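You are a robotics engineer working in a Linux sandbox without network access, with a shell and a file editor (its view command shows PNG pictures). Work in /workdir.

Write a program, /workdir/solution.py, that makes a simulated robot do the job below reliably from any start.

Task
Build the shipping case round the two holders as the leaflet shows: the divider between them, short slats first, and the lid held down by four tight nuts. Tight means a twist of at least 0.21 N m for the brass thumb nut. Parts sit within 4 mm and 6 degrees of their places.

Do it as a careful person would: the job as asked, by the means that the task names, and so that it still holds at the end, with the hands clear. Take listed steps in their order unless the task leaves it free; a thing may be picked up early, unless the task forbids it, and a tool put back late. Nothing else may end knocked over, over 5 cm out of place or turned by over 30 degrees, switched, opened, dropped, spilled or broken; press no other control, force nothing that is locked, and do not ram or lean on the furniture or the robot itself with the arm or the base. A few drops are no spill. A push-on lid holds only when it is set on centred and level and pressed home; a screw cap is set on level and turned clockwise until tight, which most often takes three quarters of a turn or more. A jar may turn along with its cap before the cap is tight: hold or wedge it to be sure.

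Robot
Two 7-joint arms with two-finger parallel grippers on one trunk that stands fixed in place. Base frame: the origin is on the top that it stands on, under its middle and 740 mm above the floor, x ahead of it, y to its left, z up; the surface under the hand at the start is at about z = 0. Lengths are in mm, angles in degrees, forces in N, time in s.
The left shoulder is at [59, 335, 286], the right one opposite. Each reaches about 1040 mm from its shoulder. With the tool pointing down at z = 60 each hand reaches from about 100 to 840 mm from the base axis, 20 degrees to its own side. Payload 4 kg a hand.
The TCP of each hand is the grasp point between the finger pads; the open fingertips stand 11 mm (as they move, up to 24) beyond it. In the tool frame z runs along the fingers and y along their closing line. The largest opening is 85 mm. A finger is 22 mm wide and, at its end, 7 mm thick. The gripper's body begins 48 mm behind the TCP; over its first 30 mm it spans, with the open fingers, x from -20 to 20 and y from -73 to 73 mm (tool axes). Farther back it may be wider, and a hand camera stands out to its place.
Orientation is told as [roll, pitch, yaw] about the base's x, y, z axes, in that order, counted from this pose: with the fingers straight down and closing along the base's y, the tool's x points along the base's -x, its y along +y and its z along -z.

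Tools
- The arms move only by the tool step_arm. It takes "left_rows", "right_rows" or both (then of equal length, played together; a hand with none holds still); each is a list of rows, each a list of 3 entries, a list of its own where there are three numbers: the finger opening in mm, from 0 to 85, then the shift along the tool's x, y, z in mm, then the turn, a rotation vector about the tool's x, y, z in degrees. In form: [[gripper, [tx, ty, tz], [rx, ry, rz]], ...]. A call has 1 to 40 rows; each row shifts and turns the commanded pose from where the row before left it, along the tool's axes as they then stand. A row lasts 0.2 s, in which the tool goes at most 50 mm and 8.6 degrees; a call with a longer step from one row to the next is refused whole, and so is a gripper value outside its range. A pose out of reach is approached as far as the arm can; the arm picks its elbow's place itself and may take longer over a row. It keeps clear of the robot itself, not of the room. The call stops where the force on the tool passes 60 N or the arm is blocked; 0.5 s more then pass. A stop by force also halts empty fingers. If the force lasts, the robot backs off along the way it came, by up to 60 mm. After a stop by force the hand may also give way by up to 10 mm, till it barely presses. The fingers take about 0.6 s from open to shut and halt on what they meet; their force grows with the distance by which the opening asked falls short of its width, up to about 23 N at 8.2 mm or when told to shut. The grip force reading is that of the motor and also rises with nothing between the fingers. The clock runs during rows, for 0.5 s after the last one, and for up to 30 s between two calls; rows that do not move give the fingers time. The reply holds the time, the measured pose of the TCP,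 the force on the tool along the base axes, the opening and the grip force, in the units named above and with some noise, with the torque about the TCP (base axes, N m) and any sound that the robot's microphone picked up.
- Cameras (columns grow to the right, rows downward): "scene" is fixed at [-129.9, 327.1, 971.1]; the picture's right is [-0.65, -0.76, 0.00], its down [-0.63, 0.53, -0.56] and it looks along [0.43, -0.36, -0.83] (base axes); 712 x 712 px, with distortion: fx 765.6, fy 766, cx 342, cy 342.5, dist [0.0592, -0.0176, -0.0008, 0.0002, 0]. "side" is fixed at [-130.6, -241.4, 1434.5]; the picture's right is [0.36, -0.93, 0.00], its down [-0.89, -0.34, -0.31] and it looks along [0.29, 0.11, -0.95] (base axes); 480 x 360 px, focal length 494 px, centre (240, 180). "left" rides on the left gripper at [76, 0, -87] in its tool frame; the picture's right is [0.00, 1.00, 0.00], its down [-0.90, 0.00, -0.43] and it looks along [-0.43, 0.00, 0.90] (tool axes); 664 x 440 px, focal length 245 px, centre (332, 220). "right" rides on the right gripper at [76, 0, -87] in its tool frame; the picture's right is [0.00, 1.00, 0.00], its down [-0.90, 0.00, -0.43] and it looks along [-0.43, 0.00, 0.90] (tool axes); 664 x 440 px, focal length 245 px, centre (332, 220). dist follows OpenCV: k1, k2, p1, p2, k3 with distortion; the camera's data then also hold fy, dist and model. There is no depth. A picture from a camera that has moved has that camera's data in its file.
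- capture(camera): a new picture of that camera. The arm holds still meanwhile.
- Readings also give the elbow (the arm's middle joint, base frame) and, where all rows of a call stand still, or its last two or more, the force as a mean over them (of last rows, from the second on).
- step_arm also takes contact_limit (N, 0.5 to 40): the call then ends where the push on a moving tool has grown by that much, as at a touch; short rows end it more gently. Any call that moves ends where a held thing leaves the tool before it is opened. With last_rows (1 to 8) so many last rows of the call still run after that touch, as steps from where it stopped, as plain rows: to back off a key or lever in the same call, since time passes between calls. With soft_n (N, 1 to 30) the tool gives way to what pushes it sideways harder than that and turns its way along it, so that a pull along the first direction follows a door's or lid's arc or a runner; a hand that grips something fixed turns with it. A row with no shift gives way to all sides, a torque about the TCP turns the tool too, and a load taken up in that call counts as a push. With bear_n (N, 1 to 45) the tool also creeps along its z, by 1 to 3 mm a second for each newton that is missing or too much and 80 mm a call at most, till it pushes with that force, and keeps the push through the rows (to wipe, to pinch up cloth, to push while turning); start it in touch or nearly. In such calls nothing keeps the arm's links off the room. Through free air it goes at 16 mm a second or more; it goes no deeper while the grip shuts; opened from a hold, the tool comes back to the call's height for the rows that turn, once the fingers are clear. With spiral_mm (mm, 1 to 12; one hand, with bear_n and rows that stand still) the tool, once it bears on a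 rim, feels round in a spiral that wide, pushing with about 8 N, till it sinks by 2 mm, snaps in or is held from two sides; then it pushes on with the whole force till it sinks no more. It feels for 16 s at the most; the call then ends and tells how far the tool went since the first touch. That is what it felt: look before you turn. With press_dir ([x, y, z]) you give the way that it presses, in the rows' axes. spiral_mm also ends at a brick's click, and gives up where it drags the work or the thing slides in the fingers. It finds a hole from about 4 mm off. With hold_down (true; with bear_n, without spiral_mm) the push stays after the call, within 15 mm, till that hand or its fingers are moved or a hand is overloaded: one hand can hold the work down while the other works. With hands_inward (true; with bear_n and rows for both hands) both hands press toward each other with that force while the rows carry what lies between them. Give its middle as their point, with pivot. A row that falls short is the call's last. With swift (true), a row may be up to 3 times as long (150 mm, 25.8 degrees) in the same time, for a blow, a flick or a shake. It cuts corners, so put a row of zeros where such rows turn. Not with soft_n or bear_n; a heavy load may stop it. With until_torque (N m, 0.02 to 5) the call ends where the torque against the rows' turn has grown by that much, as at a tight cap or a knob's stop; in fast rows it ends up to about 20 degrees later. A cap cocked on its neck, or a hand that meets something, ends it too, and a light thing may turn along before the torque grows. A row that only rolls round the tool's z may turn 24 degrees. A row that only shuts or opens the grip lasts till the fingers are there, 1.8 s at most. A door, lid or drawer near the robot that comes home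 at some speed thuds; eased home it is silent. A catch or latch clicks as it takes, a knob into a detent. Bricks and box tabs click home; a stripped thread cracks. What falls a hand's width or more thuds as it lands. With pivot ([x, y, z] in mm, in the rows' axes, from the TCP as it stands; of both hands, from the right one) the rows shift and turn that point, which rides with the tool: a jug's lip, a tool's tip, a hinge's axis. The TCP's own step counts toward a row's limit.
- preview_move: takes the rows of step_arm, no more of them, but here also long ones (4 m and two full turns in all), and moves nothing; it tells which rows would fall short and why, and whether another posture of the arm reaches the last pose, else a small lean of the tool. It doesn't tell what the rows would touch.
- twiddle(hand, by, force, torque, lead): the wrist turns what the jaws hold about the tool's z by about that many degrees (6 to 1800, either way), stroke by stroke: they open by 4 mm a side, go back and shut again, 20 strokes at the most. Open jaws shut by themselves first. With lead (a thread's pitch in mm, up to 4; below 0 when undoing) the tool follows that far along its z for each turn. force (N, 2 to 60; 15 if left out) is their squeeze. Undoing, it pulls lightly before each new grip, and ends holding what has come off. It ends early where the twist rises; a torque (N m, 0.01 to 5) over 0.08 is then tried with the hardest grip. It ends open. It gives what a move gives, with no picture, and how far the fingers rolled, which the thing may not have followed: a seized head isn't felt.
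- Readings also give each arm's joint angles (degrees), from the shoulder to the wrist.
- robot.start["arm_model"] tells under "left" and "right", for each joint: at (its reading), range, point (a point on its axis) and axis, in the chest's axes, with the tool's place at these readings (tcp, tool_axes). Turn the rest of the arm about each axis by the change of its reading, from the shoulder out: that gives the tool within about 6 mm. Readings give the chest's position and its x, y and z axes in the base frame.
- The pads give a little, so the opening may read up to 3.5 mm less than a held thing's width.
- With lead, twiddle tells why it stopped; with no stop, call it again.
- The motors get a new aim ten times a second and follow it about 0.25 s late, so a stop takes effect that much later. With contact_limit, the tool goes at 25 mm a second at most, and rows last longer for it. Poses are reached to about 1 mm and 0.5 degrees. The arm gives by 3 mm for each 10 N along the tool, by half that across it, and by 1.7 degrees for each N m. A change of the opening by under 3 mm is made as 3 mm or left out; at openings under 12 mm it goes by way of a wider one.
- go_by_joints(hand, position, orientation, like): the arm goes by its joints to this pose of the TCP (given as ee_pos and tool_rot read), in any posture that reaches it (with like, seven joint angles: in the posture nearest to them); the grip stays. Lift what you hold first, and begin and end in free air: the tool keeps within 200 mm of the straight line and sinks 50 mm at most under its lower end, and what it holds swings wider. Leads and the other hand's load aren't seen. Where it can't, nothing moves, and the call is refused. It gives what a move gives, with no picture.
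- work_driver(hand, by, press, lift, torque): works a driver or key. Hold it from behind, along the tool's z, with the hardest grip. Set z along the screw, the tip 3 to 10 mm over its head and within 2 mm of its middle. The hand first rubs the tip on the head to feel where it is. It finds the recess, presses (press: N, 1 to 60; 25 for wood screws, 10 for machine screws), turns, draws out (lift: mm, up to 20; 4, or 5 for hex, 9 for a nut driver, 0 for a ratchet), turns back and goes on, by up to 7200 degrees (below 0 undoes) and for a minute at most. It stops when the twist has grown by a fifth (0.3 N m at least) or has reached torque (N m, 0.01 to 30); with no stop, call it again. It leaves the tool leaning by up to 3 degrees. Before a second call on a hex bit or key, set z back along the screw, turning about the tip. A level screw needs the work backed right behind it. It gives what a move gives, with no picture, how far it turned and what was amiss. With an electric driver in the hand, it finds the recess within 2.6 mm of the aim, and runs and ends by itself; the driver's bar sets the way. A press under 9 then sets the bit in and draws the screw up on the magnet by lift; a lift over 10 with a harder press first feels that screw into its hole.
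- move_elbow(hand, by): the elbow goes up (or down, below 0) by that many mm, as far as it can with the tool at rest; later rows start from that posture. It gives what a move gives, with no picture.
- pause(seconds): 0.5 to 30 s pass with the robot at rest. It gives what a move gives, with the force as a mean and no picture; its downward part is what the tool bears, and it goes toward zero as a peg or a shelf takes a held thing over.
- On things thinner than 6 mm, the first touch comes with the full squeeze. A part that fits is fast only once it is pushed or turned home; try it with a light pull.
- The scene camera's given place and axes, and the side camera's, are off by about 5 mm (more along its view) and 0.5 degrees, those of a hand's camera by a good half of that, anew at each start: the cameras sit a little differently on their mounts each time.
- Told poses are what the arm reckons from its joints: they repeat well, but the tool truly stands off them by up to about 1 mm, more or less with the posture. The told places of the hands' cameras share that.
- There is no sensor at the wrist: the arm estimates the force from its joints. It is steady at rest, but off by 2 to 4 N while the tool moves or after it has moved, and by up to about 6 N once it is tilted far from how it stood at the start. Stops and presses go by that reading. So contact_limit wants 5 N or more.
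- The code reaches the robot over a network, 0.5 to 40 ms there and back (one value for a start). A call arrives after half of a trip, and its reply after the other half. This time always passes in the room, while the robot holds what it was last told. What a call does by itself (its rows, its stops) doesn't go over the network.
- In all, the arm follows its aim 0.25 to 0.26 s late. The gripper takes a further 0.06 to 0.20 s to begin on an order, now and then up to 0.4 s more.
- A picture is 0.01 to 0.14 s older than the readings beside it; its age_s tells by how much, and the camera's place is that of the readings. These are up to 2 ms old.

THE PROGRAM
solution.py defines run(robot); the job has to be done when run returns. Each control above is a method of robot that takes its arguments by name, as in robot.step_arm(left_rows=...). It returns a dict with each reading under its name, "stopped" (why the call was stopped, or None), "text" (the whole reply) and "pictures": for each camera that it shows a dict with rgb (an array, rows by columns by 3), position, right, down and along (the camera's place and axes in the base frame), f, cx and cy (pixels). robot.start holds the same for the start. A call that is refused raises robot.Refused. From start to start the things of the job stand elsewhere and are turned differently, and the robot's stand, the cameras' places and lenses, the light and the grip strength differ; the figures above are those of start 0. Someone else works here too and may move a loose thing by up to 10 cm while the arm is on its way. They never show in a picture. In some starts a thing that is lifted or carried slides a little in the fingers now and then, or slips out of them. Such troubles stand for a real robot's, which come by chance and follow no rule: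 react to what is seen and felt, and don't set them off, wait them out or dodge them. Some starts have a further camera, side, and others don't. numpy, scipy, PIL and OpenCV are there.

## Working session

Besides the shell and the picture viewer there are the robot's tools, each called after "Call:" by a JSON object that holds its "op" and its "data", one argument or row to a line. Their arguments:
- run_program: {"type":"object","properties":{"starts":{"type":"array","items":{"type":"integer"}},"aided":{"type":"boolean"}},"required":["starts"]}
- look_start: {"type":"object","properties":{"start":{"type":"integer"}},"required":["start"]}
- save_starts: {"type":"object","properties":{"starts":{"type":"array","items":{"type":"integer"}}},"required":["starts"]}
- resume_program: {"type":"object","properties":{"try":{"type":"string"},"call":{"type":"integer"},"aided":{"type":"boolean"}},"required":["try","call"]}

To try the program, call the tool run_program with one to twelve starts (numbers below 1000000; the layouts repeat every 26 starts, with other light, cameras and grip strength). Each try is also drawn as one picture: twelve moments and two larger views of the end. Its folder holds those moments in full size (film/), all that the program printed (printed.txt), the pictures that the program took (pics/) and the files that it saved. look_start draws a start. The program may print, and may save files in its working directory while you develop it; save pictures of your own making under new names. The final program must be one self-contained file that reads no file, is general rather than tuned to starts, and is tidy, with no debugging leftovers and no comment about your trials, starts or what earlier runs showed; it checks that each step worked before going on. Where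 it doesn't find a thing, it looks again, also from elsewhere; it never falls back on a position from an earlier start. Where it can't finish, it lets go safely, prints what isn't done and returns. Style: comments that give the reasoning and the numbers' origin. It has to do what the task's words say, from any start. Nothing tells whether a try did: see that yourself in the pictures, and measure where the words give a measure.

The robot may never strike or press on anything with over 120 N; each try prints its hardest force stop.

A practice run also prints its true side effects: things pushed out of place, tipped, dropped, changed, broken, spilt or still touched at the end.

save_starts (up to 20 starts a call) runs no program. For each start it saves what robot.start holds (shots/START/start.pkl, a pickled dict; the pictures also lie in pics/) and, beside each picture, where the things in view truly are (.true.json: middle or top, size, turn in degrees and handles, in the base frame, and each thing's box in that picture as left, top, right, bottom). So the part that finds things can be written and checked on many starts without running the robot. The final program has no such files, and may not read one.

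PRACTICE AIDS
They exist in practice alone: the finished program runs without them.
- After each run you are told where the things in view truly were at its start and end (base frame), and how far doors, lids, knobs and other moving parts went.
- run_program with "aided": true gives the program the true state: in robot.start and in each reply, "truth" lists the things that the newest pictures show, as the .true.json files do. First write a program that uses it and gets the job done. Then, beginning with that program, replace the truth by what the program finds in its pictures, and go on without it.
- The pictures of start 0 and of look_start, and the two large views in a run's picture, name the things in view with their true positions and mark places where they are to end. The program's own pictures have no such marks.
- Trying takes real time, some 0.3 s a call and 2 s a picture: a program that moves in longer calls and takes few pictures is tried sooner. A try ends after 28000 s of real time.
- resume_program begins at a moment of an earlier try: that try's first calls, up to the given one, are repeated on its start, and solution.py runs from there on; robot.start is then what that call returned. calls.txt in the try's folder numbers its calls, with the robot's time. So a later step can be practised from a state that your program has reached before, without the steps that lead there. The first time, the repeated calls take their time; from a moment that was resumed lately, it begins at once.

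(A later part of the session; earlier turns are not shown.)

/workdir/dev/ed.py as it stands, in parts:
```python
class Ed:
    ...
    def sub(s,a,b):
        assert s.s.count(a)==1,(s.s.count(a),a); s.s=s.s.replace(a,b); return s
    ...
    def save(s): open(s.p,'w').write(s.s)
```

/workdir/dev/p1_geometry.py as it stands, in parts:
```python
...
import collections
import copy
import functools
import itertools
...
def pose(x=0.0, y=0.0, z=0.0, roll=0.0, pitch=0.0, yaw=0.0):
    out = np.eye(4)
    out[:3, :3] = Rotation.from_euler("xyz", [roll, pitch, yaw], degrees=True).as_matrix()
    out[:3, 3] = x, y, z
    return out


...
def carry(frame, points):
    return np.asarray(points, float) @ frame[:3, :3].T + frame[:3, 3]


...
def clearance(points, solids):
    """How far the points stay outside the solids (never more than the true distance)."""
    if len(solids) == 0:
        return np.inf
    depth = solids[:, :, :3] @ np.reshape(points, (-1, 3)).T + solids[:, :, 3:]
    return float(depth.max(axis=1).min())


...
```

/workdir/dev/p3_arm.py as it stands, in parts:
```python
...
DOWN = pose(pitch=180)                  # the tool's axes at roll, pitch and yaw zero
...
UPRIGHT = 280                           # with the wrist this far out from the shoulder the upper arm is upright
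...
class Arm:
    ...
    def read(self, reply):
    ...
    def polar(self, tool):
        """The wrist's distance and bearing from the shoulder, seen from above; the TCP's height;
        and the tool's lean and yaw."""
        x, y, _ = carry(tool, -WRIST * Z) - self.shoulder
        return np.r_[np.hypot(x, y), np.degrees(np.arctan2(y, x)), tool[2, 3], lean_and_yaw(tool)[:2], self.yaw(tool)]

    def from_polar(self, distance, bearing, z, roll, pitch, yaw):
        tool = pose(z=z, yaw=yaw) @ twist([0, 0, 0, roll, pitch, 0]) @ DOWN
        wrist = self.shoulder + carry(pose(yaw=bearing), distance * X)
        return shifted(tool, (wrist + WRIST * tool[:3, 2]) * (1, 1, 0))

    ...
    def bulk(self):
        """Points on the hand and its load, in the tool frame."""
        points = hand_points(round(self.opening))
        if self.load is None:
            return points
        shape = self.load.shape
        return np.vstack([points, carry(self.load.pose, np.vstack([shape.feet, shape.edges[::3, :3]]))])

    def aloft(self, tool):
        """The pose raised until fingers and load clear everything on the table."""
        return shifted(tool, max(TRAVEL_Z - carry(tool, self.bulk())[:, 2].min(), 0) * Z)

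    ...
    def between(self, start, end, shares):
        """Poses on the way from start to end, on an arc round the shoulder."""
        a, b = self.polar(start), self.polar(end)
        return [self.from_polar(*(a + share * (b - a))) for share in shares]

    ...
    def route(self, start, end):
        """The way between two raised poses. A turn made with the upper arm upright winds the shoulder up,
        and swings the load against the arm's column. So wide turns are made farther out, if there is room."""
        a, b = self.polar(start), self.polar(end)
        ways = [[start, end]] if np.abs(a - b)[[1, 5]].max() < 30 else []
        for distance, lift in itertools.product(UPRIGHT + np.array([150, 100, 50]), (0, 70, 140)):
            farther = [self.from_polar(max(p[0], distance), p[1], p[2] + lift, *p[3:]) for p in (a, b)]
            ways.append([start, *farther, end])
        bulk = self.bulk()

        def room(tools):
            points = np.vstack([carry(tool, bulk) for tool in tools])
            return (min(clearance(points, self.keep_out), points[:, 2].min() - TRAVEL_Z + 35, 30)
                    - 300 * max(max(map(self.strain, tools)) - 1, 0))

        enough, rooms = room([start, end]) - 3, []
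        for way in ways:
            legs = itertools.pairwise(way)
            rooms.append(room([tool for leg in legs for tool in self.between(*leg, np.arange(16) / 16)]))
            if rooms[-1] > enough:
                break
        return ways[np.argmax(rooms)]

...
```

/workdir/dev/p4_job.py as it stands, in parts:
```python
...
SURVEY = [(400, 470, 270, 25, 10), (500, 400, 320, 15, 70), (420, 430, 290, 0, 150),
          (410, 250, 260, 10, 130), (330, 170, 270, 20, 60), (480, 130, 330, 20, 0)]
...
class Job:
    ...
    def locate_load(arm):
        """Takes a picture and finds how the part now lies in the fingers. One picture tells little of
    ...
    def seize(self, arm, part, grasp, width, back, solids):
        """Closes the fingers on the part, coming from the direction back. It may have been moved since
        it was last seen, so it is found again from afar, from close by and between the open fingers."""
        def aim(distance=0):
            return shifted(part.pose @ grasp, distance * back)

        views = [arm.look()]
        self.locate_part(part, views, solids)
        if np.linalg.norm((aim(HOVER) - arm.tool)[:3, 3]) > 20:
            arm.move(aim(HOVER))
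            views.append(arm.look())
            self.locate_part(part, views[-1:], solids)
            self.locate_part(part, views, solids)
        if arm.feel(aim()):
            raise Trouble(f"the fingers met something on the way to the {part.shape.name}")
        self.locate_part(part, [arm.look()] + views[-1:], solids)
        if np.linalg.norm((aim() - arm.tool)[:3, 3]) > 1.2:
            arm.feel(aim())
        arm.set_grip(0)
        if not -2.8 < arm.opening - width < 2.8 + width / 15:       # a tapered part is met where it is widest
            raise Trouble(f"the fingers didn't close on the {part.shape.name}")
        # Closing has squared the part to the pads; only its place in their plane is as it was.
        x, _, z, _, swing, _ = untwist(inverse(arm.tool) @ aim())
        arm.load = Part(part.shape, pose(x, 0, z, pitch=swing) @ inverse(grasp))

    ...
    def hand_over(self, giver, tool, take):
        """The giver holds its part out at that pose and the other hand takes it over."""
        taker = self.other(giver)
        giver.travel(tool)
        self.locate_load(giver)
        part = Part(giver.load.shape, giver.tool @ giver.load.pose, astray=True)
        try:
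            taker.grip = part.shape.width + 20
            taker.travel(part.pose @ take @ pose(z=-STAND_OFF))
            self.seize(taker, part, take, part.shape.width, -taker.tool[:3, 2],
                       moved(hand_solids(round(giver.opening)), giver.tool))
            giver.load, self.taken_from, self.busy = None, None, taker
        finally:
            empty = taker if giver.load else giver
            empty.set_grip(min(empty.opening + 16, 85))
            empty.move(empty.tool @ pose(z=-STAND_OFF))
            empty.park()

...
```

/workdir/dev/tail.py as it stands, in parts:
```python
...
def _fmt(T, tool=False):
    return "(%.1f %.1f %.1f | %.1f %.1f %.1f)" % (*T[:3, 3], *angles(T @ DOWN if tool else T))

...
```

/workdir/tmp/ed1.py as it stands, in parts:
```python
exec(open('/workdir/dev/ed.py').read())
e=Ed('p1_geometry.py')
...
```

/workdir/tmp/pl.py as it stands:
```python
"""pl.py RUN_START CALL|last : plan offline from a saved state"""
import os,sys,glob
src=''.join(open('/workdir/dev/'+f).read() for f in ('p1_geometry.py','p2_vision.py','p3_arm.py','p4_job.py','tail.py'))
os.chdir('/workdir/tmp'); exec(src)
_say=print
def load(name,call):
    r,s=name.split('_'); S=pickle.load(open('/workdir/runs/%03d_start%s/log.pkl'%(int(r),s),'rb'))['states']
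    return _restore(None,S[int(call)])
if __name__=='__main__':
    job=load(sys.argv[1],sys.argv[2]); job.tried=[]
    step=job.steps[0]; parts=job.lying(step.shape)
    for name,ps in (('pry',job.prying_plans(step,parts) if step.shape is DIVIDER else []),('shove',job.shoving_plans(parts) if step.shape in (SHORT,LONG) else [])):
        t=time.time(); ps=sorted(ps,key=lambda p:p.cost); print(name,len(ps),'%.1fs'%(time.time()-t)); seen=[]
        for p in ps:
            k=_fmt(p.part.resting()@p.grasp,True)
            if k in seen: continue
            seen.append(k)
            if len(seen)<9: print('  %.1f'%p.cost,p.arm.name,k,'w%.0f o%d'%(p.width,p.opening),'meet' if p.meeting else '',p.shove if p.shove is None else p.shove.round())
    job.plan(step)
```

Call:
{"op": "run_program", "data": {
  "starts": [0,1,2,3,4,5,6,7]
}}

```text
start 0: the program ran to its end; ended at 280 s after 158 calls; force stops 0; side effects: none; picture: runs/039_start0/film.png
truly, at the start (base frame, mm): case floor middle [405.0, -110.0, 99.0], turned -90.0 degrees; short slat middle [205.0, -292.0, 14.0], turned -1.0 degrees; short slat middle [253.0, -347.0, 14.0], turned -5.0 degrees; long slat middle [268.0, 67.0, 14.0], turned 3.0 degrees; long slat middle [286.0, 114.0, 14.0], turned 4.0 degrees; short slat middle [203.0, -402.0, 14.0], turned 2.0 degrees; short slat middle [236.0, -457.0, 14.0], turned 0.0 degrees; long slat middle [287.0, 173.0, 14.0], turned 3.0 degrees; long slat middle [267.0, 223.0, 14.0], turned -5.0 degrees; short slat middle [251.0, -497.0, 14.0], turned -3.0 degrees; short slat middle [219.0, -556.0, 14.0], turned 4.0 degrees; long slat middle [286.0, 276.0, 14.0], turned 3.0 degrees; long slat middle [319.0, 362.0, 14.0], turned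 21.0 degrees; waxed holder middle [407.0, -343.0, 79.0], turned -84.0 degrees; waxed holder middle [484.0, -476.0, 79.0], turned -85.0 degrees; card divider middle [467.0, 181.0, 76.0], turned -104.0 degrees
truly, at the end (base frame, mm): case floor middle [405.0, -110.0, 99.0], turned -90.0 degrees; short slat middle [205.0, -292.0, 14.0], turned -1.0 degrees; short slat middle [253.0, -347.0, 14.0], turned -5.0 degrees; long slat middle [268.0, 67.0, 14.0], turned 3.0 degrees; long slat middle [285.0, 114.0, 14.0], turned 4.0 degrees; short slat middle [203.0, -402.0, 14.0], turned 2.0 degrees; short slat middle [236.0, -457.0, 14.0], turned 0.0 degrees; long slat middle [287.0, 173.0, 14.0], turned 3.0 degrees; long slat middle [267.0, 223.0, 14.0], turned -5.0 degrees; short slat middle [251.0, -497.0, 14.0], turned -3.0 degrees; short slat middle [219.0, -556.0, 14.0], turned 4.0 degrees; long slat middle [286.0, 276.0, 14.0], turned 3.0 degrees; long slat middle [319.0, 362.0, 14.0], turned 21.0 degrees; waxed holder middle [407.0, -343.0, 79.0], turned -84.0 degrees; waxed holder middle [484.0, -476.0, 79.0], turned -85.0 degrees; card divider middle [455.0, 71.0, 13.0], turned -178.0 degrees
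Looking again: the divider slipped out of the fingers.
Looking again: no divider can be had.
Looking again: no divider can be had.
Looking again: no divider can be had.
end: real 276 s, robot 279 s, 158 calls, 24 steps left

start 1: the program ran to its end; ended at 355 s after 197 calls; force stops 0; side effects: cr divider is still touched; picture: runs/039_start1/film.png
truly, at the start (base frame, mm): case floor middle [398.0, 6.0, 99.0], turned -87.0 degrees; short slat middle [204.0, -176.0, 14.0], turned -19.0 degrees; short slat middle [248.0, -253.0, 14.0], turned 1.0 degrees; long slat middle [225.0, 176.0, 14.0], turned -2.0 degrees; long slat middle [275.0, 230.0, 14.0], turned -3.0 degrees; short slat middle [238.0, -294.0, 14.0], turned 4.0 degrees; short slat middle [218.0, -345.0, 14.0], turned -1.0 degrees; long slat middle [306.0, 272.0, 14.0], turned -1.0 degrees; long slat middle [272.0, 323.0, 14.0], turned 0.0 degrees; short slat middle [213.0, -386.0, 14.0], turned 0.0 degrees; short slat middle [197.0, -449.0, 14.0], turned -13.0 degrees; long slat middle [282.0, 372.0, 14.0], turned 0.0 degrees; long slat middle [204.0, 421.0, 14.0], turned 5.0 degrees; waxed holder middle [407.0, -243.0, 79.0], turned -76.0 degrees; waxed holder middle [532.0, -362.0, 79.0], turned -93.0 degrees; card divider middle [468.0, 262.0, 76.0], turned -87.0 degrees
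truly, at the end (base frame, mm): case floor middle [398.0, 6.0, 99.0], turned -87.0 degrees; short slat middle [204.0, -176.0, 14.0], turned -19.0 degrees; short slat middle [248.0, -253.0, 14.0], turned 1.0 degrees; long slat middle [225.0, 176.0, 14.0], turned -2.0 degrees; long slat middle [275.0, 230.0, 14.0], turned -3.0 degrees; short slat middle [238.0, -294.0, 14.0], turned 4.0 degrees; short slat middle [218.0, -345.0, 14.0], turned -1.0 degrees; long slat middle [306.0, 272.0, 14.0], turned -1.0 degrees; long slat middle [272.0, 323.0, 14.0], turned 0.0 degrees; short slat middle [213.0, -386.0, 14.0], turned 0.0 degrees; short slat middle [197.0, -449.0, 14.0], turned -13.0 degrees; long slat middle [282.0, 372.0, 14.0], turned 0.0 degrees; long slat middle [204.0, 421.0, 14.0], turned 5.0 degrees; waxed holder middle [407.0, -243.0, 79.0], turned -76.0 degrees; waxed holder middle [532.0, -362.0, 79.0], turned -93.0 degrees; card divider middle [544.0, 269.0, 18.0], turned -83.0 degrees
Looking again: the divider slipped out of the fingers.
Looking again: the fingers didn't close on the divider.
Looking again: the fingers didn't close on the divider.
Looking again: the fingers didn't close on the divider.
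end: real 331 s, robot 355 s, 197 calls, 24 steps left

start 2: the program ran to its end; ended at 379 s after 196 calls; force stops 0; side effects: none; picture: runs/039_start2/film.png
truly, at the start (base frame, mm): case floor middle [405.0, 90.0, 99.0], turned -90.0 degrees; short slat middle [210.0, -51.0, 14.0], turned -7.0 degrees; short slat middle [238.0, -124.0, 14.0], turned 22.0 degrees; long slat middle [264.0, 288.0, 14.0], turned 1.0 degrees; long slat middle [299.0, 331.0, 14.0], turned -3.0 degrees; short slat middle [252.0, -193.0, 14.0], turned 0.0 degrees; short slat middle [182.0, -244.0, 14.0], turned -2.0 degrees; long slat middle [305.0, 375.0, 14.0], turned 0.0 degrees; long slat middle [287.0, 416.0, 14.0], turned -1.0 degrees; short slat middle [241.0, -295.0, 14.0], turned -2.0 degrees; short slat middle [264.0, -373.0, 14.0], turned -17.0 degrees; long slat middle [300.0, 476.0, 14.0], turned 5.0 degrees; long slat middle [258.0, 551.0, 14.0], turned -3.0 degrees; waxed holder middle [430.0, -144.0, 79.0], turned -94.0 degrees; waxed holder middle [442.0, -270.0, 79.0], turned -99.0 degrees; card divider middle [456.0, 351.0, 76.0], turned -90.0 degrees
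truly, at the end (base frame, mm): case floor middle [405.0, 90.0, 99.0], turned -90.0 degrees; short slat middle [210.0, -51.0, 14.0], turned -7.0 degrees; short slat middle [238.0, -124.0, 14.0], turned 22.0 degrees; long slat middle [264.0, 288.0, 14.0], turned 1.0 degrees; long slat middle [299.0, 331.0, 14.0], turned -3.0 degrees; short slat middle [252.0, -193.0, 14.0], turned 0.0 degrees; short slat middle [182.0, -244.0, 14.0], turned -2.0 degrees; long slat middle [305.0, 375.0, 14.0], turned 0.0 degrees; long slat middle [287.0, 416.0, 14.0], turned -1.0 degrees; short slat middle [241.0, -295.0, 14.0], turned -2.0 degrees; short slat middle [264.0, -373.0, 14.0], turned -17.0 degrees; long slat middle [300.0, 476.0, 14.0], turned 5.0 degrees; long slat middle [258.0, 551.0, 14.0], turned -3.0 degrees; waxed holder middle [430.0, -144.0, 79.0], turned -94.0 degrees; waxed holder middle [442.0, -270.0, 79.0], turned -99.0 degrees; card divider middle [455.0, 239.0, 59.0], turned -90.0 degrees
Looking again: the divider slipped out of the fingers.
Looking again: the divider can't be made out in the fingers.
Looking again: the divider isn't where it was.
Looking again: the divider isn't where it was.
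end: real 348 s, robot 378 s, 196 calls, 24 steps left

start 3: the program ran to its end; ended at 241 s after 138 calls; force stops 0; side effects: none; picture: runs/039_start3/film.png
truly, at the start (base frame, mm): case floor middle [400.0, -25.0, 99.0], turned -88.0 degrees; short slat middle [282.0, -198.0, 14.0], turned 0.0 degrees; short slat middle [265.0, -248.0, 14.0], turned 2.0 degrees; long slat middle [305.0, 166.0, 14.0], turned 9.0 degrees; long slat middle [312.0, 221.0, 14.0], turned 1.0 degrees; short slat middle [261.0, -300.0, 14.0], turned 4.0 degrees; short slat middle [265.0, -355.0, 14.0], turned 1.0 degrees; long slat middle [270.0, 258.0, 14.0], turned -1.0 degrees; long slat middle [248.0, 331.0, 14.0], turned -2.0 degrees; short slat middle [253.0, -401.0, 14.0], turned 0.0 degrees; short slat middle [192.0, -463.0, 14.0], turned 20.0 degrees; long slat middle [300.0, 371.0, 14.0], turned 0.0 degrees; long slat middle [226.0, 422.0, 14.0], turned -2.0 degrees; waxed holder middle [427.0, -237.0, 79.0], turned -92.0 degrees; waxed holder middle [440.0, -357.0, 79.0], turned -65.0 degrees; card divider middle [471.0, 265.0, 76.0], turned -75.0 degrees
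truly, at the end (base frame, mm): case floor middle [400.0, -25.0, 99.0], turned -88.0 degrees; short slat middle [282.0, -198.0, 14.0], turned 0.0 degrees; short slat middle [265.0, -248.0, 14.0], turned 2.0 degrees; long slat middle [305.0, 166.0, 14.0], turned 9.0 degrees; long slat middle [312.0, 221.0, 14.0], turned 1.0 degrees; short slat middle [261.0, -300.0, 14.0], turned 4.0 degrees; short slat middle [265.0, -355.0, 14.0], turned 1.0 degrees; long slat middle [270.0, 258.0, 14.0], turned -1.0 degrees; long slat middle [253.0, 339.0, 14.0], turned 2.0 degrees; short slat middle [253.0, -401.0, 14.0], turned 0.0 degrees; short slat middle [192.0, -463.0, 14.0], turned 20.0 degrees; long slat middle [300.0, 371.0, 14.0], turned 0.0 degrees; long slat middle [226.0, 422.0, 14.0], turned -2.0 degrees; waxed holder middle [427.0, -237.0, 79.0], turned -92.0 degrees; waxed holder middle [440.0, -357.0, 79.0], turned -65.0 degrees; card divider middle [397.0, -23.0, 82.0], turned 2.0 degrees
Looking again: the divider slipped out of the fingers.
end: real 268 s, robot 240 s, 138 calls, 23 steps left

start 4: the program ran to its end; ended at 233 s after 135 calls; force stops 0; side effects: none; picture: runs/039_start4/film.png
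truly, at the start (base frame, mm): case floor middle [405.0, -60.0, 99.0], turned -90.0 degrees; short slat middle [241.0, -255.0, 14.0], turned 3.0 degrees; short slat middle [206.0, -301.0, 14.0], turned 2.0 degrees; long slat middle [263.0, 86.0, 14.0], turned -1.0 degrees; long slat middle [297.0, 155.0, 14.0], turned -12.0 degrees; short slat middle [207.0, -345.0, 14.0], turned 4.0 degrees; short slat middle [252.0, -392.0, 14.0], turned 0.0 degrees; long slat middle [300.0, 223.0, 14.0], turned 0.0 degrees; long slat middle [239.0, 276.0, 14.0], turned -2.0 degrees; short slat middle [236.0, -429.0, 14.0], turned 3.0 degrees; short slat middle [194.0, -496.0, 14.0], turned -12.0 degrees; long slat middle [272.0, 328.0, 14.0], turned -1.0 degrees; long slat middle [330.0, 406.0, 14.0], turned -5.0 degrees; waxed holder middle [408.0, -236.0, 79.0], turned -88.0 degrees; waxed holder middle [401.0, -405.0, 79.0], turned -105.0 degrees; card divider middle [515.0, 220.0, 76.0], turned -65.0 degrees
truly, at the end (base frame, mm): case floor middle [405.0, -60.0, 99.0], turned -90.0 degrees; short slat middle [241.0, -255.0, 14.0], turned 3.0 degrees; short slat middle [206.0, -301.0, 14.0], turned 2.0 degrees; long slat middle [263.0, 86.0, 14.0], turned -1.0 degrees; long slat middle [297.0, 155.0, 14.0], turned -12.0 degrees; short slat middle [207.0, -345.0, 14.0], turned 4.0 degrees; short slat middle [252.0, -392.0, 14.0], turned 0.0 degrees; long slat middle [300.0, 223.0, 14.0], turned 0.0 degrees; long slat middle [239.0, 276.0, 14.0], turned -2.0 degrees; short slat middle [236.0, -429.0, 14.0], turned 3.0 degrees; short slat middle [194.0, -496.0, 14.0], turned -12.0 degrees; long slat middle [272.0, 328.0, 14.0], turned -1.0 degrees; long slat middle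 [330.0, 406.0, 14.0], turned -5.0 degrees; waxed holder middle [408.0, -236.0, 79.0], turned -88.0 degrees; waxed holder middle [401.0, -405.0, 79.0], turned -105.0 degrees; card divider middle [407.0, -60.0, 82.0], turned 180.0 degrees
Looking again: the divider slipped out of the fingers.
end: real 250 s, robot 232 s, 135 calls, 23 steps left

start 5: the program ran to its end; ended at 233 s after 136 calls; force stops 0; side effects: none; picture: runs/039_start5/film.png
truly, at the start (base frame, mm): case floor middle [405.0, -10.0, 99.0], turned -90.0 degrees; short slat middle [222.0, -173.0, 14.0], turned 12.0 degrees; short slat middle [251.0, -258.0, 14.0], turned 1.0 degrees; long slat middle [307.0, 177.0, 14.0], turned -1.0 degrees; long slat middle [290.0, 224.0, 14.0], turned -6.0 degrees; short slat middle [245.0, -302.0, 14.0], turned -1.0 degrees; short slat middle [225.0, -344.0, 14.0], turned 5.0 degrees; long slat middle [259.0, 277.0, 14.0], turned -1.0 degrees; long slat middle [313.0, 323.0, 14.0], turned 1.0 degrees; short slat middle [268.0, -400.0, 14.0], turned -3.0 degrees; short slat middle [205.0, -471.0, 14.0], turned 1.0 degrees; long slat middle [247.0, 364.0, 14.0], turned -3.0 degrees; long slat middle [289.0, 439.0, 14.0], turned -2.0 degrees; waxed holder middle [412.0, -218.0, 79.0], turned -17.0 degrees; waxed holder middle [506.0, -378.0, 79.0], turned -90.0 degrees; card divider middle [479.0, 255.0, 76.0], turned -111.0 degrees
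truly, at the end (base frame, mm): case floor middle [405.0, -10.0, 99.0], turned -90.0 degrees; short slat middle [222.0, -173.0, 14.0], turned 12.0 degrees; short slat middle [251.0, -258.0, 14.0], turned 1.0 degrees; long slat middle [307.0, 177.0, 14.0], turned -1.0 degrees; long slat middle [290.0, 224.0, 14.0], turned -6.0 degrees; short slat middle [245.0, -302.0, 14.0], turned -1.0 degrees; short slat middle [225.0, -344.0, 14.0], turned 5.0 degrees; long slat middle [259.0, 277.0, 14.0], turned -1.0 degrees; long slat middle [313.0, 323.0, 14.0], turned 1.0 degrees; short slat middle [268.0, -400.0, 14.0], turned -3.0 degrees; short slat middle [205.0, -471.0, 14.0], turned 1.0 degrees; long slat middle [247.0, 364.0, 14.0], turned -3.0 degrees; long slat middle [289.0, 439.0, 14.0], turned -2.0 degrees; waxed holder middle [412.0, -218.0, 79.0], turned -17.0 degrees; waxed holder middle [506.0, -378.0, 79.0], turned -90.0 degrees; card divider middle [401.0, -11.0, 82.0], turned 180.0 degrees
Looking again: the divider slipped out of the fingers.
end: real 248 s, robot 232 s, 136 calls, 23 steps left

start 6: the program ran to its end; ended at 194 s after 106 calls; force stops 2, the hardest at 68 N; side effects: cr leaflet is still touched; picture: runs/039_start6/film.png
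truly, at the start (base frame, mm): case floor middle [405.0, -10.0, 99.0], turned -90.0 degrees; short slat middle [224.0, -192.0, 14.0], turned -10.0 degrees; short slat middle [234.0, -246.0, 14.0], turned 3.0 degrees; long slat middle [216.0, 152.0, 14.0], turned -7.0 degrees; long slat middle [299.0, 220.0, 14.0], turned -3.0 degrees; short slat middle [226.0, -299.0, 14.0], turned -2.0 degrees; short slat middle [209.0, -351.0, 14.0], turned -1.0 degrees; long slat middle [220.0, 268.0, 14.0], turned 0.0 degrees; long slat middle [250.0, 322.0, 14.0], turned 4.0 degrees; short slat middle [230.0, -393.0, 14.0], turned 1.0 degrees; short slat middle [249.0, -461.0, 14.0], turned -4.0 degrees; long slat middle [315.0, 384.0, 14.0], turned -1.0 degrees; long slat middle [371.0, 475.0, 14.0], turned 1.0 degrees; waxed holder middle [420.0, -242.0, 79.0], turned -64.0 degrees; waxed holder middle [450.0, -378.0, 79.0], turned -90.0 degrees; card divider middle [461.0, 262.0, 76.0], turned -88.0 degrees
truly, at the end (base frame, mm): case floor middle [401.0, -9.0, 99.0], turned -92.0 degrees; short slat middle [224.0, -192.0, 14.0], turned -10.0 degrees; short slat middle [234.0, -246.0, 14.0], turned 3.0 degrees; long slat middle [216.0, 152.0, 14.0], turned -7.0 degrees; long slat middle [299.0, 220.0, 14.0], turned -3.0 degrees; short slat middle [226.0, -299.0, 14.0], turned -2.0 degrees; short slat middle [209.0, -351.0, 14.0], turned -1.0 degrees; long slat middle [220.0, 268.0, 14.0], turned 0.0 degrees; long slat middle [250.0, 322.0, 14.0], turned 4.0 degrees; short slat middle [230.0, -393.0, 14.0], turned 1.0 degrees; short slat middle [249.0, -461.0, 14.0], turned -4.0 degrees; long slat middle [315.0, 384.0, 14.0], turned -1.0 degrees; long slat middle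 [371.0, 475.0, 14.0], turned 1.0 degrees; waxed holder middle [420.0, -242.0, 79.0], turned -64.0 degrees; waxed holder middle [450.0, -378.0, 79.0], turned -90.0 degrees; card divider middle [506.0, 119.0, 47.0], turned -164.0 degrees
Looking again: the divider slipped out of the fingers.
Looking again: the fingers didn't close on the divider.
Looking again: the left hand didn't get where it was sent: stopped in row 9 (left hand): the force on the tool passed its limit at 65 N (the readings are from after the stop); the commanded pose is now the measured one.
Looking again: the left hand didn't get where it was sent: stopped in row 5 (left hand): the force on the tool passed its limit at 68 N (the readings are from after the stop); the commanded pose is now the measured one.
end: real 215 s, robot 194 s, 106 calls, 24 steps left

start 7: the program ran to its end; ended at 185 s after 120 calls; force stops 0; side effects: none; picture: runs/039_start7/film.png
truly, at the start (base frame, mm): case floor middle [405.0, -60.0, 99.0], turned -90.0 degrees; short slat middle [226.0, -231.0, 14.0], turned 0.0 degrees; short slat middle [199.0, -289.0, 14.0], turned -2.0 degrees; long slat middle [268.0, 132.0, 14.0], turned 3.0 degrees; long slat middle [300.0, 174.0, 14.0], turned 0.0 degrees; short slat middle [214.0, -345.0, 14.0], turned -2.0 degrees; short slat middle [241.0, -400.0, 14.0], turned 3.0 degrees; long slat middle [268.0, 227.0, 14.0], turned -3.0 degrees; long slat middle [288.0, 276.0, 14.0], turned 0.0 degrees; short slat middle [213.0, -447.0, 14.0], turned 6.0 degrees; short slat middle [262.0, -533.0, 14.0], turned -2.0 degrees; long slat middle [280.0, 328.0, 14.0], turned 1.0 degrees; long slat middle [237.0, 389.0, 14.0], turned 11.0 degrees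; waxed holder middle [404.0, -270.0, 79.0], turned -102.0 degrees; waxed holder middle [516.0, -396.0, 79.0], turned -115.0 degrees; card divider middle [459.0, 204.0, 76.0], turned -94.0 degrees
truly, at the end (base frame, mm): case floor middle [405.0, -60.0, 99.0], turned -90.0 degrees; short slat middle [226.0, -231.0, 14.0], turned 0.0 degrees; short slat middle [199.0, -289.0, 14.0], turned -2.0 degrees; long slat middle [268.0, 132.0, 14.0], turned 3.0 degrees; long slat middle [300.0, 174.0, 14.0], turned 0.0 degrees; short slat middle [214.0, -345.0, 14.0], turned -2.0 degrees; short slat middle [241.0, -400.0, 14.0], turned 3.0 degrees; long slat middle [268.0, 227.0, 14.0], turned -3.0 degrees; long slat middle [288.0, 276.0, 14.0], turned 0.0 degrees; short slat middle [213.0, -447.0, 14.0], turned 6.0 degrees; short slat middle [262.0, -533.0, 14.0], turned -2.0 degrees; long slat middle [280.0, 328.0, 14.0], turned 1.0 degrees; long slat middle [237.0, 389.0, 14.0], turned 11.0 degrees; waxed holder middle [404.0, -270.0, 79.0], turned -102.0 degrees; waxed holder middle [516.0, -396.0, 79.0], turned -115.0 degrees; card divider middle [407.0, -60.0, 82.0], turned -180.0 degrees
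Looking again: the divider slipped out of the fingers.
end: real 201 s, robot 184 s, 120 calls, 23 steps left
```

```bash
cd /workdir && for s in 0 1 2 3 4 5 6 7; do echo "--- $s"; grep -E "~~|astray div|detect divider.*s0|plan |TROUBLE" runs/039_start$s/log.txt | cut -c1-250 | tail -n +3; done
```

```text
--- 0
~~ will drop divider after rows 4
~~ dropping near (467.4 181.4 331.9 | 0.1 -0.0 75.9)
!! TROUBLE the divider slipped out of the fingers
   astray divider 14.7s (453.0 140.6 7.0 | -84.7 4.5 -178.0)s0.84
!! TROUBLE no divider can be had
   astray divider 5.9s (453.0 139.9 6.9 | 84.4 -4.5 2.0)s0.78
!! TROUBLE no divider can be had
   astray divider 2.0s (452.6 139.9 7.1 | 84.1 -5.1 2.4)s0.85
!! TROUBLE no divider can be had
--- 1
~~ will drop divider after rows 2
~~ dropping near (467.3 260.9 237.9 | -0.3 -0.0 93.2)
!! TROUBLE the divider slipped out of the fingers
   astray divider 17.5s (611.8 281.7 3.3 | 79.6 -0.2 -86.6)s0.72
   plan 4.7s cost 6.0 left divider ASTRAY (611.8 281.7 3.3 | 79.6 -0.2 -86.6) tool (503.0 327.3 35.4 | 46.2 -10.4 -176.6) w20 o26 MEET (420.0 65.1 361.2 | 0.0 -47.8 -90.0)(420.0 0.0 340.0 | -0.0 42.2 -90.0) PRY 
!! TROUBLE the fingers didn't close on the divider
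   astray divider 2.0s (611.0 279.0 2.9 | -79.2 0.2 95.2)s0.84
   plan 1.3s cost 6.0 left divider ASTRAY (611.0 279.0 2.9 | -79.2 0.2 95.2) tool (483.5 319.6 39.3 | 46.2 -10.8 -174.8) w20 o28 MEET (420.0 53.9 373.1 | 0.0 -49.3 -90.0)(420.0 -0.0 340.0 | 0.0 40.7 -90.0) PRY 
!! TROUBLE the fingers didn't close on the divider
   astray divider 2.2s (611.4 277.1 3.3 | -79.1 -0.4 97.0)s0.70
   plan 1.4s cost 6.6 left divider ASTRAY (611.4 277.1 3.3 | -79.1 -0.4 97.0) tool (482.8 313.5 40.3 | 45.6 -10.9 -172.9) w20 o40 MEET (420.0 53.9 373.1 | 0.0 -49.3 -90.0)(420.0 -0.0 340.0 | 0.0 40.7 -90.0) PRY 
!! TROUBLE the fingers didn't close on the divider
--- 2
~~ will drop divider after rows 4
~~ dropping near (455.8 350.6 331.9 | 0.1 -0.1 89.7)
!! TROUBLE the divider slipped out of the fingers
   astray divider 14.4s (458.3 305.9 49.4 | -1.2 -82.5 89.5)s0.93
   plan 8.0s cost 3.1 left divider ASTRAY (458.3 305.9 49.4 | -1.2 -82.5 89.5) tool (456.4 242.1 71.9 | 0.2 -22.5 -91.8) w6 o26 MEET (420.0 67.2 311.3 | -0.0 -49.2 -90.0)(420.0 0.0 340.0 | -0.0 55.8 -90.0)  
!! TROUBLE the divider can't be made out in the fingers
   astray divider 2.0s (420.6 204.7 10.1 | -14.6 -1.0 179.7)s0.63
   detect divider 0.1s (452.5 166.1 5.9 | -0.0 0.0 87.8)s0.60
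   plan 0.0s cost 0.7 left divider ASTRAY (420.6 204.7 10.1 | -14.6 -1.0 179.7) tool (422.7 169.9 143.6 | -15.3 16.4 175.0) w6 o26   
!! TROUBLE the divider isn't where it was
   astray divider 2.2s (457.0 308.3 50.2 | -1.3 -82.9 89.4)s0.97
   detect divider 0.1s (455.6 201.5 5.8 | -0.0 -0.0 87.1)s0.69
   plan 3.9s cost 3.6 left divider ASTRAY (457.0 308.3 50.2 | -1.3 -82.9 89.4) tool (456.6 298.2 66.1 | 0.2 -7.1 -91.9) w6 o26 MEET (420.0 109.7 276.4 | 0.0 -36.7 -90.0)(420.0 0.0 340.0 | 0.0 53.3 -90.0)  
!! TROUBLE the divider isn't where it was
--- 3
~~ will drop divider after rows 3
~~ dropping near (472.0 265.0 284.9 | 0.1 0.1 104.5)
!! TROUBLE the divider slipped out of the fingers
   astray divider 13.1s (434.7 323.8 29.6 | -89.8 0.3 63.5)s0.79
   plan 4.7s cost 5.8 left divider ASTRAY (434.7 323.8 29.6 | -89.8 0.3 63.5) tool (395.3 401.6 42.3 | 46.3 -0.2 153.5) w20 o40 MEET (420.0 92.3 336.7 | -0.0 44.6 90.0)(420.0 0.0 340.0 | 0.0 45.4 -90.0) PRY 
--- 4
~~ will drop divider after rows 4
~~ dropping near (515.1 220.1 331.2 | 0.1 0.3 115.1)
!! TROUBLE the divider slipped out of the fingers
   astray divider 17.8s (466.1 270.5 29.3 | -89.9 -0.0 82.3)s0.78
   plan 17.8s cost 5.2 left divider ASTRAY (466.1 270.5 29.3 | -89.9 -0.0 82.3) tool (461.9 328.3 39.2 | 58.0 -0.1 172.3) w15 o35 MEET (420.0 53.9 373.1 | 0.0 49.3 90.0)(420.0 -0.0 340.0 | 0.0 40.7 -90.0) PRY 
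--- 5
~~ will drop divider after rows 4
~~ dropping near (479.5 254.5 331.8 | 0.0 -0.0 68.6)
!! TROUBLE the divider slipped out of the fingers
   astray divider 21.1s (497.7 315.3 18.5 | 89.9 -18.9 -135.8)s0.80
   plan 10.4s cost 4.9 left divider ASTRAY (497.7 315.3 18.5 | 89.9 -18.9 -135.8) tool (453.2 288.7 46.1 | -39.1 -0.1 134.2) w15 o35 MEET (420.0 53.9 373.1 | 0.0 49.3 90.0)(420.0 -0.0 340.0 | 0.0 40.7 -90.0) PRY 
--- 6
~~ will drop divider after rows 5
~~ dropping near (460.0 263.2 354.8 | 0.1 -0.1 91.9)
!! TROUBLE the divider slipped out of the fingers
   astray divider 14.9s (498.1 179.1 37.6 | -74.2 44.6 -162.3)s0.75
   plan 4.9s cost 6.1 left divider ASTRAY (498.1 179.1 37.6 | -74.2 44.6 -162.3) tool (480.0 33.6 48.6 | -30.2 44.6 -162.3) w20 o26  PRY 
!! TROUBLE the fingers didn't close on the divider
!! TROUBLE the left hand didn't get where it was sent: stopped in row 9 (left hand): the force on the tool passed its limit at 65 N (the readings are from after the stop); the commanded pose is now the measured one
!! TROUBLE the left hand didn't get where it was sent: stopped in row 5 (left hand): the force on the tool passed its limit at 68 N (the readings are from after the stop); the commanded pose is now the measured one
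--- 7
~~ will drop divider after rows 5
~~ dropping near (458.7 204.1 355.2 | -0.4 0.0 86.1)
!! TROUBLE the divider slipped out of the fingers
   detect divider 0.8s (460.8 205.9 5.6 | 0.1 0.0 86.1)s0.86
   plan 0.6s cost 1.9 left divider  (460.8 205.9 5.6 | 0.1 0.0 86.1) tool (461.1 205.9 143.6 | -0.1 -0.0 -93.9) w6 o26   
```

```bash
cd /workdir && W=200 dev/lg 39_1 "didn't close" 9 0 1; echo; W=200 dev/lg 39_1 "didn't close" 2 0 3 | tail -7; echo ---- 6; W=220 dev/lg 39_6 "didn't close" 11 6 1; echo ---- 2; W=220 dev/lg 39_2 "can't be made" 14 6 1; echo ---- 3;  W=200 dev/lg 39_3 "PRY" 0 24 1
```

```text
   plan 4.7s cost 6.0 left divider ASTRAY (611.8 281.7 3.3 | 79.6 -0.2 -86.6) tool (503.0 327.3 35.4 | 46.2 -10.4 -176.6) w20 o26 MEET (420.0 65.1 361.2 | 0.0 -47.8 -90.0)(420.0 0.0 340.0 | -0.0 42.2 
#91 t175.3 left {14} [496.0, 356.0, 262.2] [46.4, -10.4, -176.5] F [0.5, -0.7, 0.3] w 26.3 g0 q [-42, 39, -23, 82, -27, 86, 20]  
   fit4 divider  [93] (611.7 281.1 3.0 | 79.3 -0.0 -86.5) moved [0.5, -0.3, 0.1, -0.3, 0.1, -0.2] s0.75
#94 t178.1 left {6} [494.4, 355.4, 64.9] [46.1, -10.6, -176.6] F [-0.4, -0.8, 0.3] w 26.3 g0 q [-41, 57, -20, 90, -24, 65, 33]  
   fit5 divider  [96] (611.3 281.1 3.3 | 79.5 -0.2 -86.3) moved [0.1, 0.2, 0.5, 0.2, 0.2, 0.3] s1.00
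   fit6 divider  [93, 96] (611.8 281.3 3.4 | 79.3 -0.1 -86.5) moved [-0.2, 0.2, -0.6, -0.2, -0.2, -0.2] s0.87
#97 t181.7 left {10, cl8} [503.3, 327.2, 36.9] [45.8, -11.0, -176.5] F [-0.6, 0.7, 1.2] w 26.3 g0 q [-38, 60, -21, 90, -25, 60, 33]  
   fit7 divider  [99, 96] (611.9 281.6 3.5 | 79.3 -0.1 -86.5) moved [-0.3, 0.1, -0.1, -0.0, 0.0, 0.1] s1.00
#100 t183.6 left {1} [503.8, 327.8, 39.4] [46.6, -10.8, -176.6] F [-0.5, 1.7, 4.8] w 16.5 g28 q [-38, 60, -21, 90, -26, 61, 33]  
!! TROUBLE the fingers didn't close on the divider

   fit11 divider  [149, 146] (612.0 279.0 3.6 | -79.1 0.1 95.2) moved [0.3, -0.2, -0.1, 0.0, 0.0, 0.0] s0.96
#150 t272.6 left {1} [484.3, 319.4, 42.4] [46.7, -10.8, -175.1] F [-0.7, 0.5, 5.4] w 17.1 g28 q [-44, 60, -29, 96, -20, 55, 29]  
!! TROUBLE the fingers didn't close on the divider
--
   fit15 divider  [196, 193] (611.7 276.7 3.7 | -79.0 0.1 97.0) moved [-0.1, 0.1, 0.1, 0.0, -0.0, 0.1] s0.96
#197 t354.7 left {1} [483.5, 313.5, 43.1] [47.1, -10.4, -173.3] F [0.6, 0.3, 5.5] w 16.5 g28 q [-47, 61, -33, 98, -18, 51, 26]  
!! TROUBLE the fingers didn't close on the divider
---- 6
== call 91 real 189s: put_in, 24 steps left, next divider
   plan 4.9s cost 6.1 left divider ASTRAY (498.1 179.1 37.6 | -74.2 44.6 -162.3) tool (480.0 33.6 48.6 | -30.2 44.6 -162.3) w20 o26  PRY 
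#92 t178.2 left {15} [489.2, 22.0, 250.9] [-29.9, 44.7, -162.2] F [-2.3, -0.9, 1.9] w 26.4 g0 q [55, 47, -10, 68, 50, 97, -102]  
   fit4 divider  [94] (498.5 178.0 37.3 | -75.2 44.5 -163.0) moved [0.2, 0.6, 1.0, -0.6, 0.4, -0.3] s0.78
#95 t180.8 left {5} [489.9, 21.3, 85.3] [-31.5, 44.5, -163.1] F [-1.0, -1.3, 0.7] w 26.4 g0 q [56, 62, -9, 72, 51, 85, -115]  
   fit5 divider  [97] (498.6 179.6 37.4 | -75.0 44.4 -162.9) moved [-0.5, -0.1, -1.5, 0.2, -0.0, -0.0] s0.84
   fit6 divider  [94, 97] (498.4 179.5 37.7 | -75.0 44.6 -162.9) moved [-0.0, -0.3, 0.1, -0.1, 0.0, 0.2] s0.83
#98 t184.4 left {10, cl8} [480.4, 33.5, 46.6] [-31.4, 44.4, -163.0] F [-2.0, -0.6, 0.1] w 26.4 g0 q [56, 64, -8, 75, 52, 81, -119]  
   fit7 divider  [100, 97] (498.4 180.4 36.3 | -74.8 44.0 -162.8) moved [0.8, 0.9, -1.2, 0.2, -0.2, -0.6] s0.72
#101 t186.2 left {1, cl8} [480.5, 35.7, 47.1] [-30.7, 43.9, -163.0] F [-2.0, -0.5, -0.2] w 26.4 g0 q [56, 63, -8, 77, 52, 80, -119]  
#102 t187.3 left {1} [479.8, 34.5, 49.2] [-31.6, 44.1, -163.2] F [-3.7, -1.0, 4.2] w 15.5 g40 q [56, 64, -8, 76, 51, 81, -119]  
!! TROUBLE the fingers didn't close on the divider
#103 t188.7 left {1} [480.0, 34.6, 49.3] [-31.8, 44.1, -163.2] F [-3.5, -0.6, 0.7] w 23.9 g0 q [56, 64, -8, 75, 51, 81, -118]  
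#104 t190.4 left {6} [479.7, 39.2, 244.7] [-30.3, 43.8, -162.7] F [-2.5, -1.0, 0.6] w 23.9 g0 q [55, 45, -9, 73, 49, 95, -104]  
== call 104 real 212s: survey, 24 steps left, next divider
#105 t192.8 left {28} [678.9, -14.8, 260.5] [-22.4, 39.0, 150.0] F [-8.1, -2.3, 1.6] w 87.1 g2 q [30, 39, -19, 78, 63, 48, -58] stopped in row 9 (left hand): the force on the tool passed its limit at 65 N (the readings a
!! TROUBLE the left hand didn't get where it was sent: stopped in row 9 (left hand): the force on the tool passed its limit at 65 N (the readings are from after the stop)
== call 105 real 214s: survey, 24 steps left, next divider
---- 2
#91 t179.5 left {6} [456.0, 241.9, 231.6] [0.0, -22.2, -91.6] F [-3.6, 0.4, 1.3] w 25.7 g0 q [-15, 19, -14, 103, -20, 61, -76]  
   fit4 divider  [93] (458.8 305.9 48.9 | -0.0 -82.7 88.3) moved [-0.4, -0.4, -0.0, 0.0, -0.3, -0.2] s0.95
#94 t181.8 left {4} [457.2, 241.1, 112.9] [0.0, -22.6, -91.8] F [-2.4, 0.3, 1.8] w 25.7 g0 q [-15, 31, -14, 112, -23, 41, -68]  
   fit5 divider  [96] (459.1 305.5 49.3 | 1.0 -82.7 87.3) moved [0.3, -0.3, 0.4, 0.0, 0.1, -0.1] s1.00
   fit6 divider  [93, 96] (459.2 306.3 49.1 | 0.8 -82.5 87.4) moved [-0.1, -0.0, -0.8, -0.1, 0.2, 0.0] s0.95
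#97 t185.4 left {10, cl8} [456.6, 242.9, 71.6] [0.0, -22.5, -91.8] F [-2.4, -0.5, 1.4] w 25.7 g0 q [-15, 36, -15, 114, -24, 35, -64]  
   fit7 divider  [99, 96] (459.1 306.0 49.2 | 0.8 -82.6 87.4) moved [0.0, 0.0, 0.3, 0.1, -0.1, 0.0] s1.00
#100 t187.6 left {1} [456.8, 243.0, 71.7] [-0.5, -22.4, -91.6] F [-1.8, 0.3, 2.6] w 6.0 g35 q [-15, 37, -14, 114, -24, 35, -65]  
#101 t196.1 left {40, cl16} [457.8, 243.1, 268.0] [-0.4, -22.4, -91.6] F [-2.0, 0.1, -0.1] w 6.0 g35 q [-14, 17, -13, 98, -20, 68, -78]  
#102 t197.4 left {4, cl16} [457.5, 243.1, 285.8] [-0.5, -22.4, -91.6] F [-3.3, 0.4, -0.6] w 6.0 g35 q [-14, 16, -12, 96, -20, 71, -79]  
== call 102 real 218s: hand_over, 24 steps left, next divider
#103 t199.2 left {6} [419.6, 67.3, 310.4] [0.4, -49.3, -90.6] F [-3.7, 0.7, 2.1] w 6.0 g35 q [-15, 16, -24, 110, -51, 59, -68]  
   fit8 divider hand [105] (66.8 0.0 -3.2 | 0.0 75.0 -180.0) moved [0.0, -0.0, 0.0, -0.0, 0.0, 0.0] s0.00
   fit9 divider hand [105] (66.8 0.0 -3.2 | 0.0 75.0 -180.0) moved [0.0, -0.0, 0.0, -0.0, 0.0, 0.0] s0.00
!! TROUBLE the divider can't be made out in the fingers
#106 t202.1 left {6} [457.0, 243.6, 285.3] [-0.3, -22.4, -91.4] F [-2.2, 1.7, 0.7] w 6.0 g35 q [-15, 16, -13, 97, -20, 70, -79]  
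#107 t210.6 left {40, cl8} [456.1, 245.2, 92.0] [-0.3, -22.5, -92.0] F [-1.9, 0.2, -1.1] w 6.0 g36 q [-16, 34, -15, 113, -23, 38, -66]  
#108 t212.2 left {5, cl8} [457.0, 245.0, 77.2] [-0.2, -22.5, -92.0] F [0.6, 0.2, 0.7] w 6.0 g35 q [-16, 36, -15, 114, -23, 36, -65] stopped in row 5 (left hand): the force on the tool changed by as much as was asked
#109 t213.3 left {1} [456.0, 244.9, 77.2] [-0.2, -22.5, -92.0] F [-0.3, 0.0, 0.5] w 14.9 g0 q [-16, 36, -15, 114, -24, 36, -65]  
#110 t215.0 left {5} [455.3, 245.2, 244.2] [-0.1, -22.4, -92.0] F [-1.9, 0.8, -0.2] w 14.9 g0 q [-14, 18, -12, 102, -21, 64, -76]  
== call 110 real 231s: survey, 24 steps left, next divider
---- 3
   plan 4.7s cost 5.8 left divider ASTRAY (434.7 323.8 29.6 | -89.8 0.3 63.5) tool (395.3 401.6 42.3 | 46.3 -0.2 153.5) w20 o40 MEET (420.0 92.3 336.7 | -0.0 44.6 90.0)(420.0 0.0 340.0 | 0.0 45.4 -90.
#88 t171.0 left {19} [408.9, 429.9, 261.2] [46.2, 0.2, 153.7] F [1.1, -1.4, 0.9] w 39.9 g0 q [-58, 46, -46, 78, -3, 99, 40]  
   fit4 divider  [90] (435.1 323.3 29.1 | -89.9 -0.0 63.3) moved [-0.3, 0.5, -0.6, -0.0, 0.1, -0.3] s0.73
#91 t173.8 left {6} [409.0, 427.3, 70.0] [46.1, -0.2, 153.3] F [1.2, -0.6, -0.2] w 39.6 g0 q [-55, 62, -39, 86, 6, 78, 45]  
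   fit5 divider  [93] (434.7 323.0 28.9 | -89.8 0.2 63.3) moved [-0.4, 0.2, 0.2, 0.1, 0.1, 0.2] s0.90
   fit6 divider  [90, 93] (435.2 323.1 29.2 | -89.8 0.1 63.3) moved [0.3, -0.2, -0.3, -0.0, -0.0, -0.1] s0.81
#94 t177.5 left {10, cl8} [395.5, 401.3, 41.8] [46.0, -0.2, 153.3] F [1.5, 0.8, 1.7] w 39.6 g0 q [-54, 64, -39, 92, 6, 70, 45]  
   fit7 divider  [96, 93] (434.4 323.4 28.5 | -89.7 0.4 63.4) moved [-0.1, 0.6, 0.8, 0.1, -0.1, 0.3] s0.87
#97 t179.7 left {1} [395.7, 401.6, 43.9] [46.6, -0.3, 153.3] F [1.9, 1.2, 2.5] w 18.2 g21 q [-54, 64, -39, 91, 6, 71, 45]  
#98 t188.3 left {40, cl16} [396.0, 400.0, 237.6] [46.0, -0.2, 153.3] F [0.4, -1.2, -0.9] w 5.9 g20 q [-57, 45, -46, 86, -3, 92, 39]  
#99 t191.2 left {12, cl16} [396.0, 399.5, 294.4] [46.0, -0.2, 153.3] F [1.7, -1.0, 0.8] w 5.9 g20 q [-58, 41, -47, 81, -6, 100, 37]  
== call 99 real 228s: hand_over, 24 steps left, next divider
#100 t194.6 left {14} [419.9, 91.9, 337.4] [0.4, 44.5, 90.5] F [3.1, 0.9, -1.1] w 5.9 g20 q [-51, 34, -83, 104, -8, 50, 70]  
   fit8 divider hand [102] (-69.6 -0.0 62.5 | -5.1 89.9 -5.1) moved [-0.1, -0.0, 0.4, 0.0, -0.1, -0.0] s1.00
   fit9 divider hand [102] (-69.6 0.0 63.0 | 0.1 88.2 0.1) moved [-0.6, 0.0, 0.4, 0.0, -1.8, 0.0] s0.92
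#103 t199.5 right {16} [421.9, -92.9, 429.7] [-0.5, 45.1, -90.5] F [-1.3, 0.8, -0.6] w 26.4 g0 q [-34, 11, -44, 92, -38, 75, 89]  
   fit12 divider  [105] (418.8 98.4 243.0 | 0.7 -45.9 89.6) moved [-0.0, 0.4, -1.2, 0.0, -0.3, -0.1] s0.81
#106 t201.7 right {3} [419.0, -29.7, 368.5] [-0.8, 46.0, -90.4] F [-3.2, 0.9, 0.5] w 26.4 g0 q [-24, 16, -46, 100, -38, 59, 88]  
   fit13 divider  [108] (419.1 97.0 243.2 | 0.7 -45.5 89.4) moved [-0.8, -0.3, 1.2, -0.0, 0.4, -0.1] s0.96
   fit14 divider  [105, 108] (419.0 96.8 242.5 | 0.7 -45.3 89.5) moved [-0.7, 0.0, -0.4, -0.0, 0.2, 0.0] s0.90
#109 t205.3 right {10, cl8} [419.9, -1.9, 339.3] [-1.2, 45.6, -90.6] F [-3.3, 1.9, 0.3] w 26.4 g0 q [-19, 19, -46, 102, -37, 51, 87]  
   fit15 divider  [111, 108] (419.1 97.4 240.7 | 0.7 -45.2 89.5) moved [-0.8, -0.0, -1.7, 0.1, 0.1, 0.1] s0.88
#112 t207.2 right {1, cl8} [419.9, 0.2, 338.6] [-0.5, 45.3, -90.2] F [-2.6, 1.2, -0.2] w 26.4 g0 q [-18, 19, -46, 102, -36, 51, 86]  
#113 t208.1 right {1} [419.8, 0.2, 338.4] [-0.4, 44.9, -90.5] F [-2.4, 1.7, 0.4] w 5.9 g20 q [-18, 19, -46, 102, -36, 50, 86]  
#114 t209.2 left {1} [419.9, 91.5, 336.9] [0.4, 44.5, 90.4] F [2.4, 2.4, -2.8] w 22.1 g0 q [-51, 34, -83, 104, -8, 50, 70]  
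```

```bash
cd /workdir && for f in runs/03[5-9]_*/log.txt; do awk '/put_in/{exit} /detect divider.*s[01]\./{x=$0} END{if(x)print x}' $f; done | grep -o "s[01]\.[0-9]*$" | sort | uniq -c | head -8
cat > tmp/ed3.py <<'E'
exec(open('/workdir/dev/ed.py').read())
e=Ed('p4_job.py')
e.sub('''        if not -2.8 < arm.opening - width < 2.8 + width / 15:       # a tapered part is met where it is widest
''','''        # A part that is gripped askew begins to turn flat; a tapered one is met where it is widest.
        if not (width + part.shape.width) / 2 - 2.8 < arm.opening < 1.07 * width + 2.8:
''')
e.sub('''        self.locate_load(giver)
''','''        with contextlib.suppress(Trouble):      # its own camera may have it edge-on; the taker looks in any case
            self.locate_load(giver)
''')
e.save()
Ed('p1_geometry.py').sub('import copy\n','import contextlib\nimport copy\n').save()
e=Ed('p3_arm.py')
e.between('''        """The way between two raised poses.''','''        bulk = self.bulk()

        def room''','''        """The way between two raised poses. A turn made with the upper arm upright winds the shoulder up,
        and swings the load against the arm's column. So wide turns are made farther out, if there is room.
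        A leaning tool swings wide as it turns; where that has no room, it is set straight for the turn."""
        a, b = self.polar(start), self.polar(end)
        ways = [[start, end]] if np.abs(a - b)[[1, 5]].max() < 30 else []
        for kept, distance, lift in itertools.product((1, 0), UPRIGHT + np.array([150, 100, 50]), (0, 70, 140)):
            turn = [self.from_polar(max(kept * p[0], distance), p[1], p[2] + lift, *kept * p[3:5], p[5]) for p in (a, b)]
            ways.append([start, *turn, end])
''')
e.save()
E
python3 tmp/ed3.py; cat > tmp/r1.py <<'E'
exec(open('/workdir/tmp/pl.py').read().split("if __name__")[0])
job=load('39_6',104); arm=job.arms[1]; arm.opening=85
x,y,z,p,yaw=SURVEY[0]; t=pose(x,y,z,0,p,yaw)@DOWN
way=arm.route(arm.aloft(arm.tool),arm.aloft(t))
for w in way: print(_fmt(w,True))
pts=np.vstack([carry(tool,arm.bulk()) for leg in itertools.pairwise(way) for tool in arm.between(*leg,np.arange(40)/40)])
print(clearance(pts,arm.keep_out),pts[:,2].min())
E
python3 tmp/r1.py
```

```text
      1 s0.82
      2 s0.83
      1 s0.84
      2 s0.85
      2 s0.86
      4 s0.87
      4 s0.88
      5 s0.89
(479.7 39.2 249.6 | -30.3 43.8 -162.7)
(276.5 -38.2 249.6 | 0.0 -0.0 -150.3)
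(469.8 472.7 270.0 | 0.0 -0.0 10.0)
(400.0 470.0 270.0 | -0.0 25.0 10.0)
74.80966325999202 217.00000000001342
```

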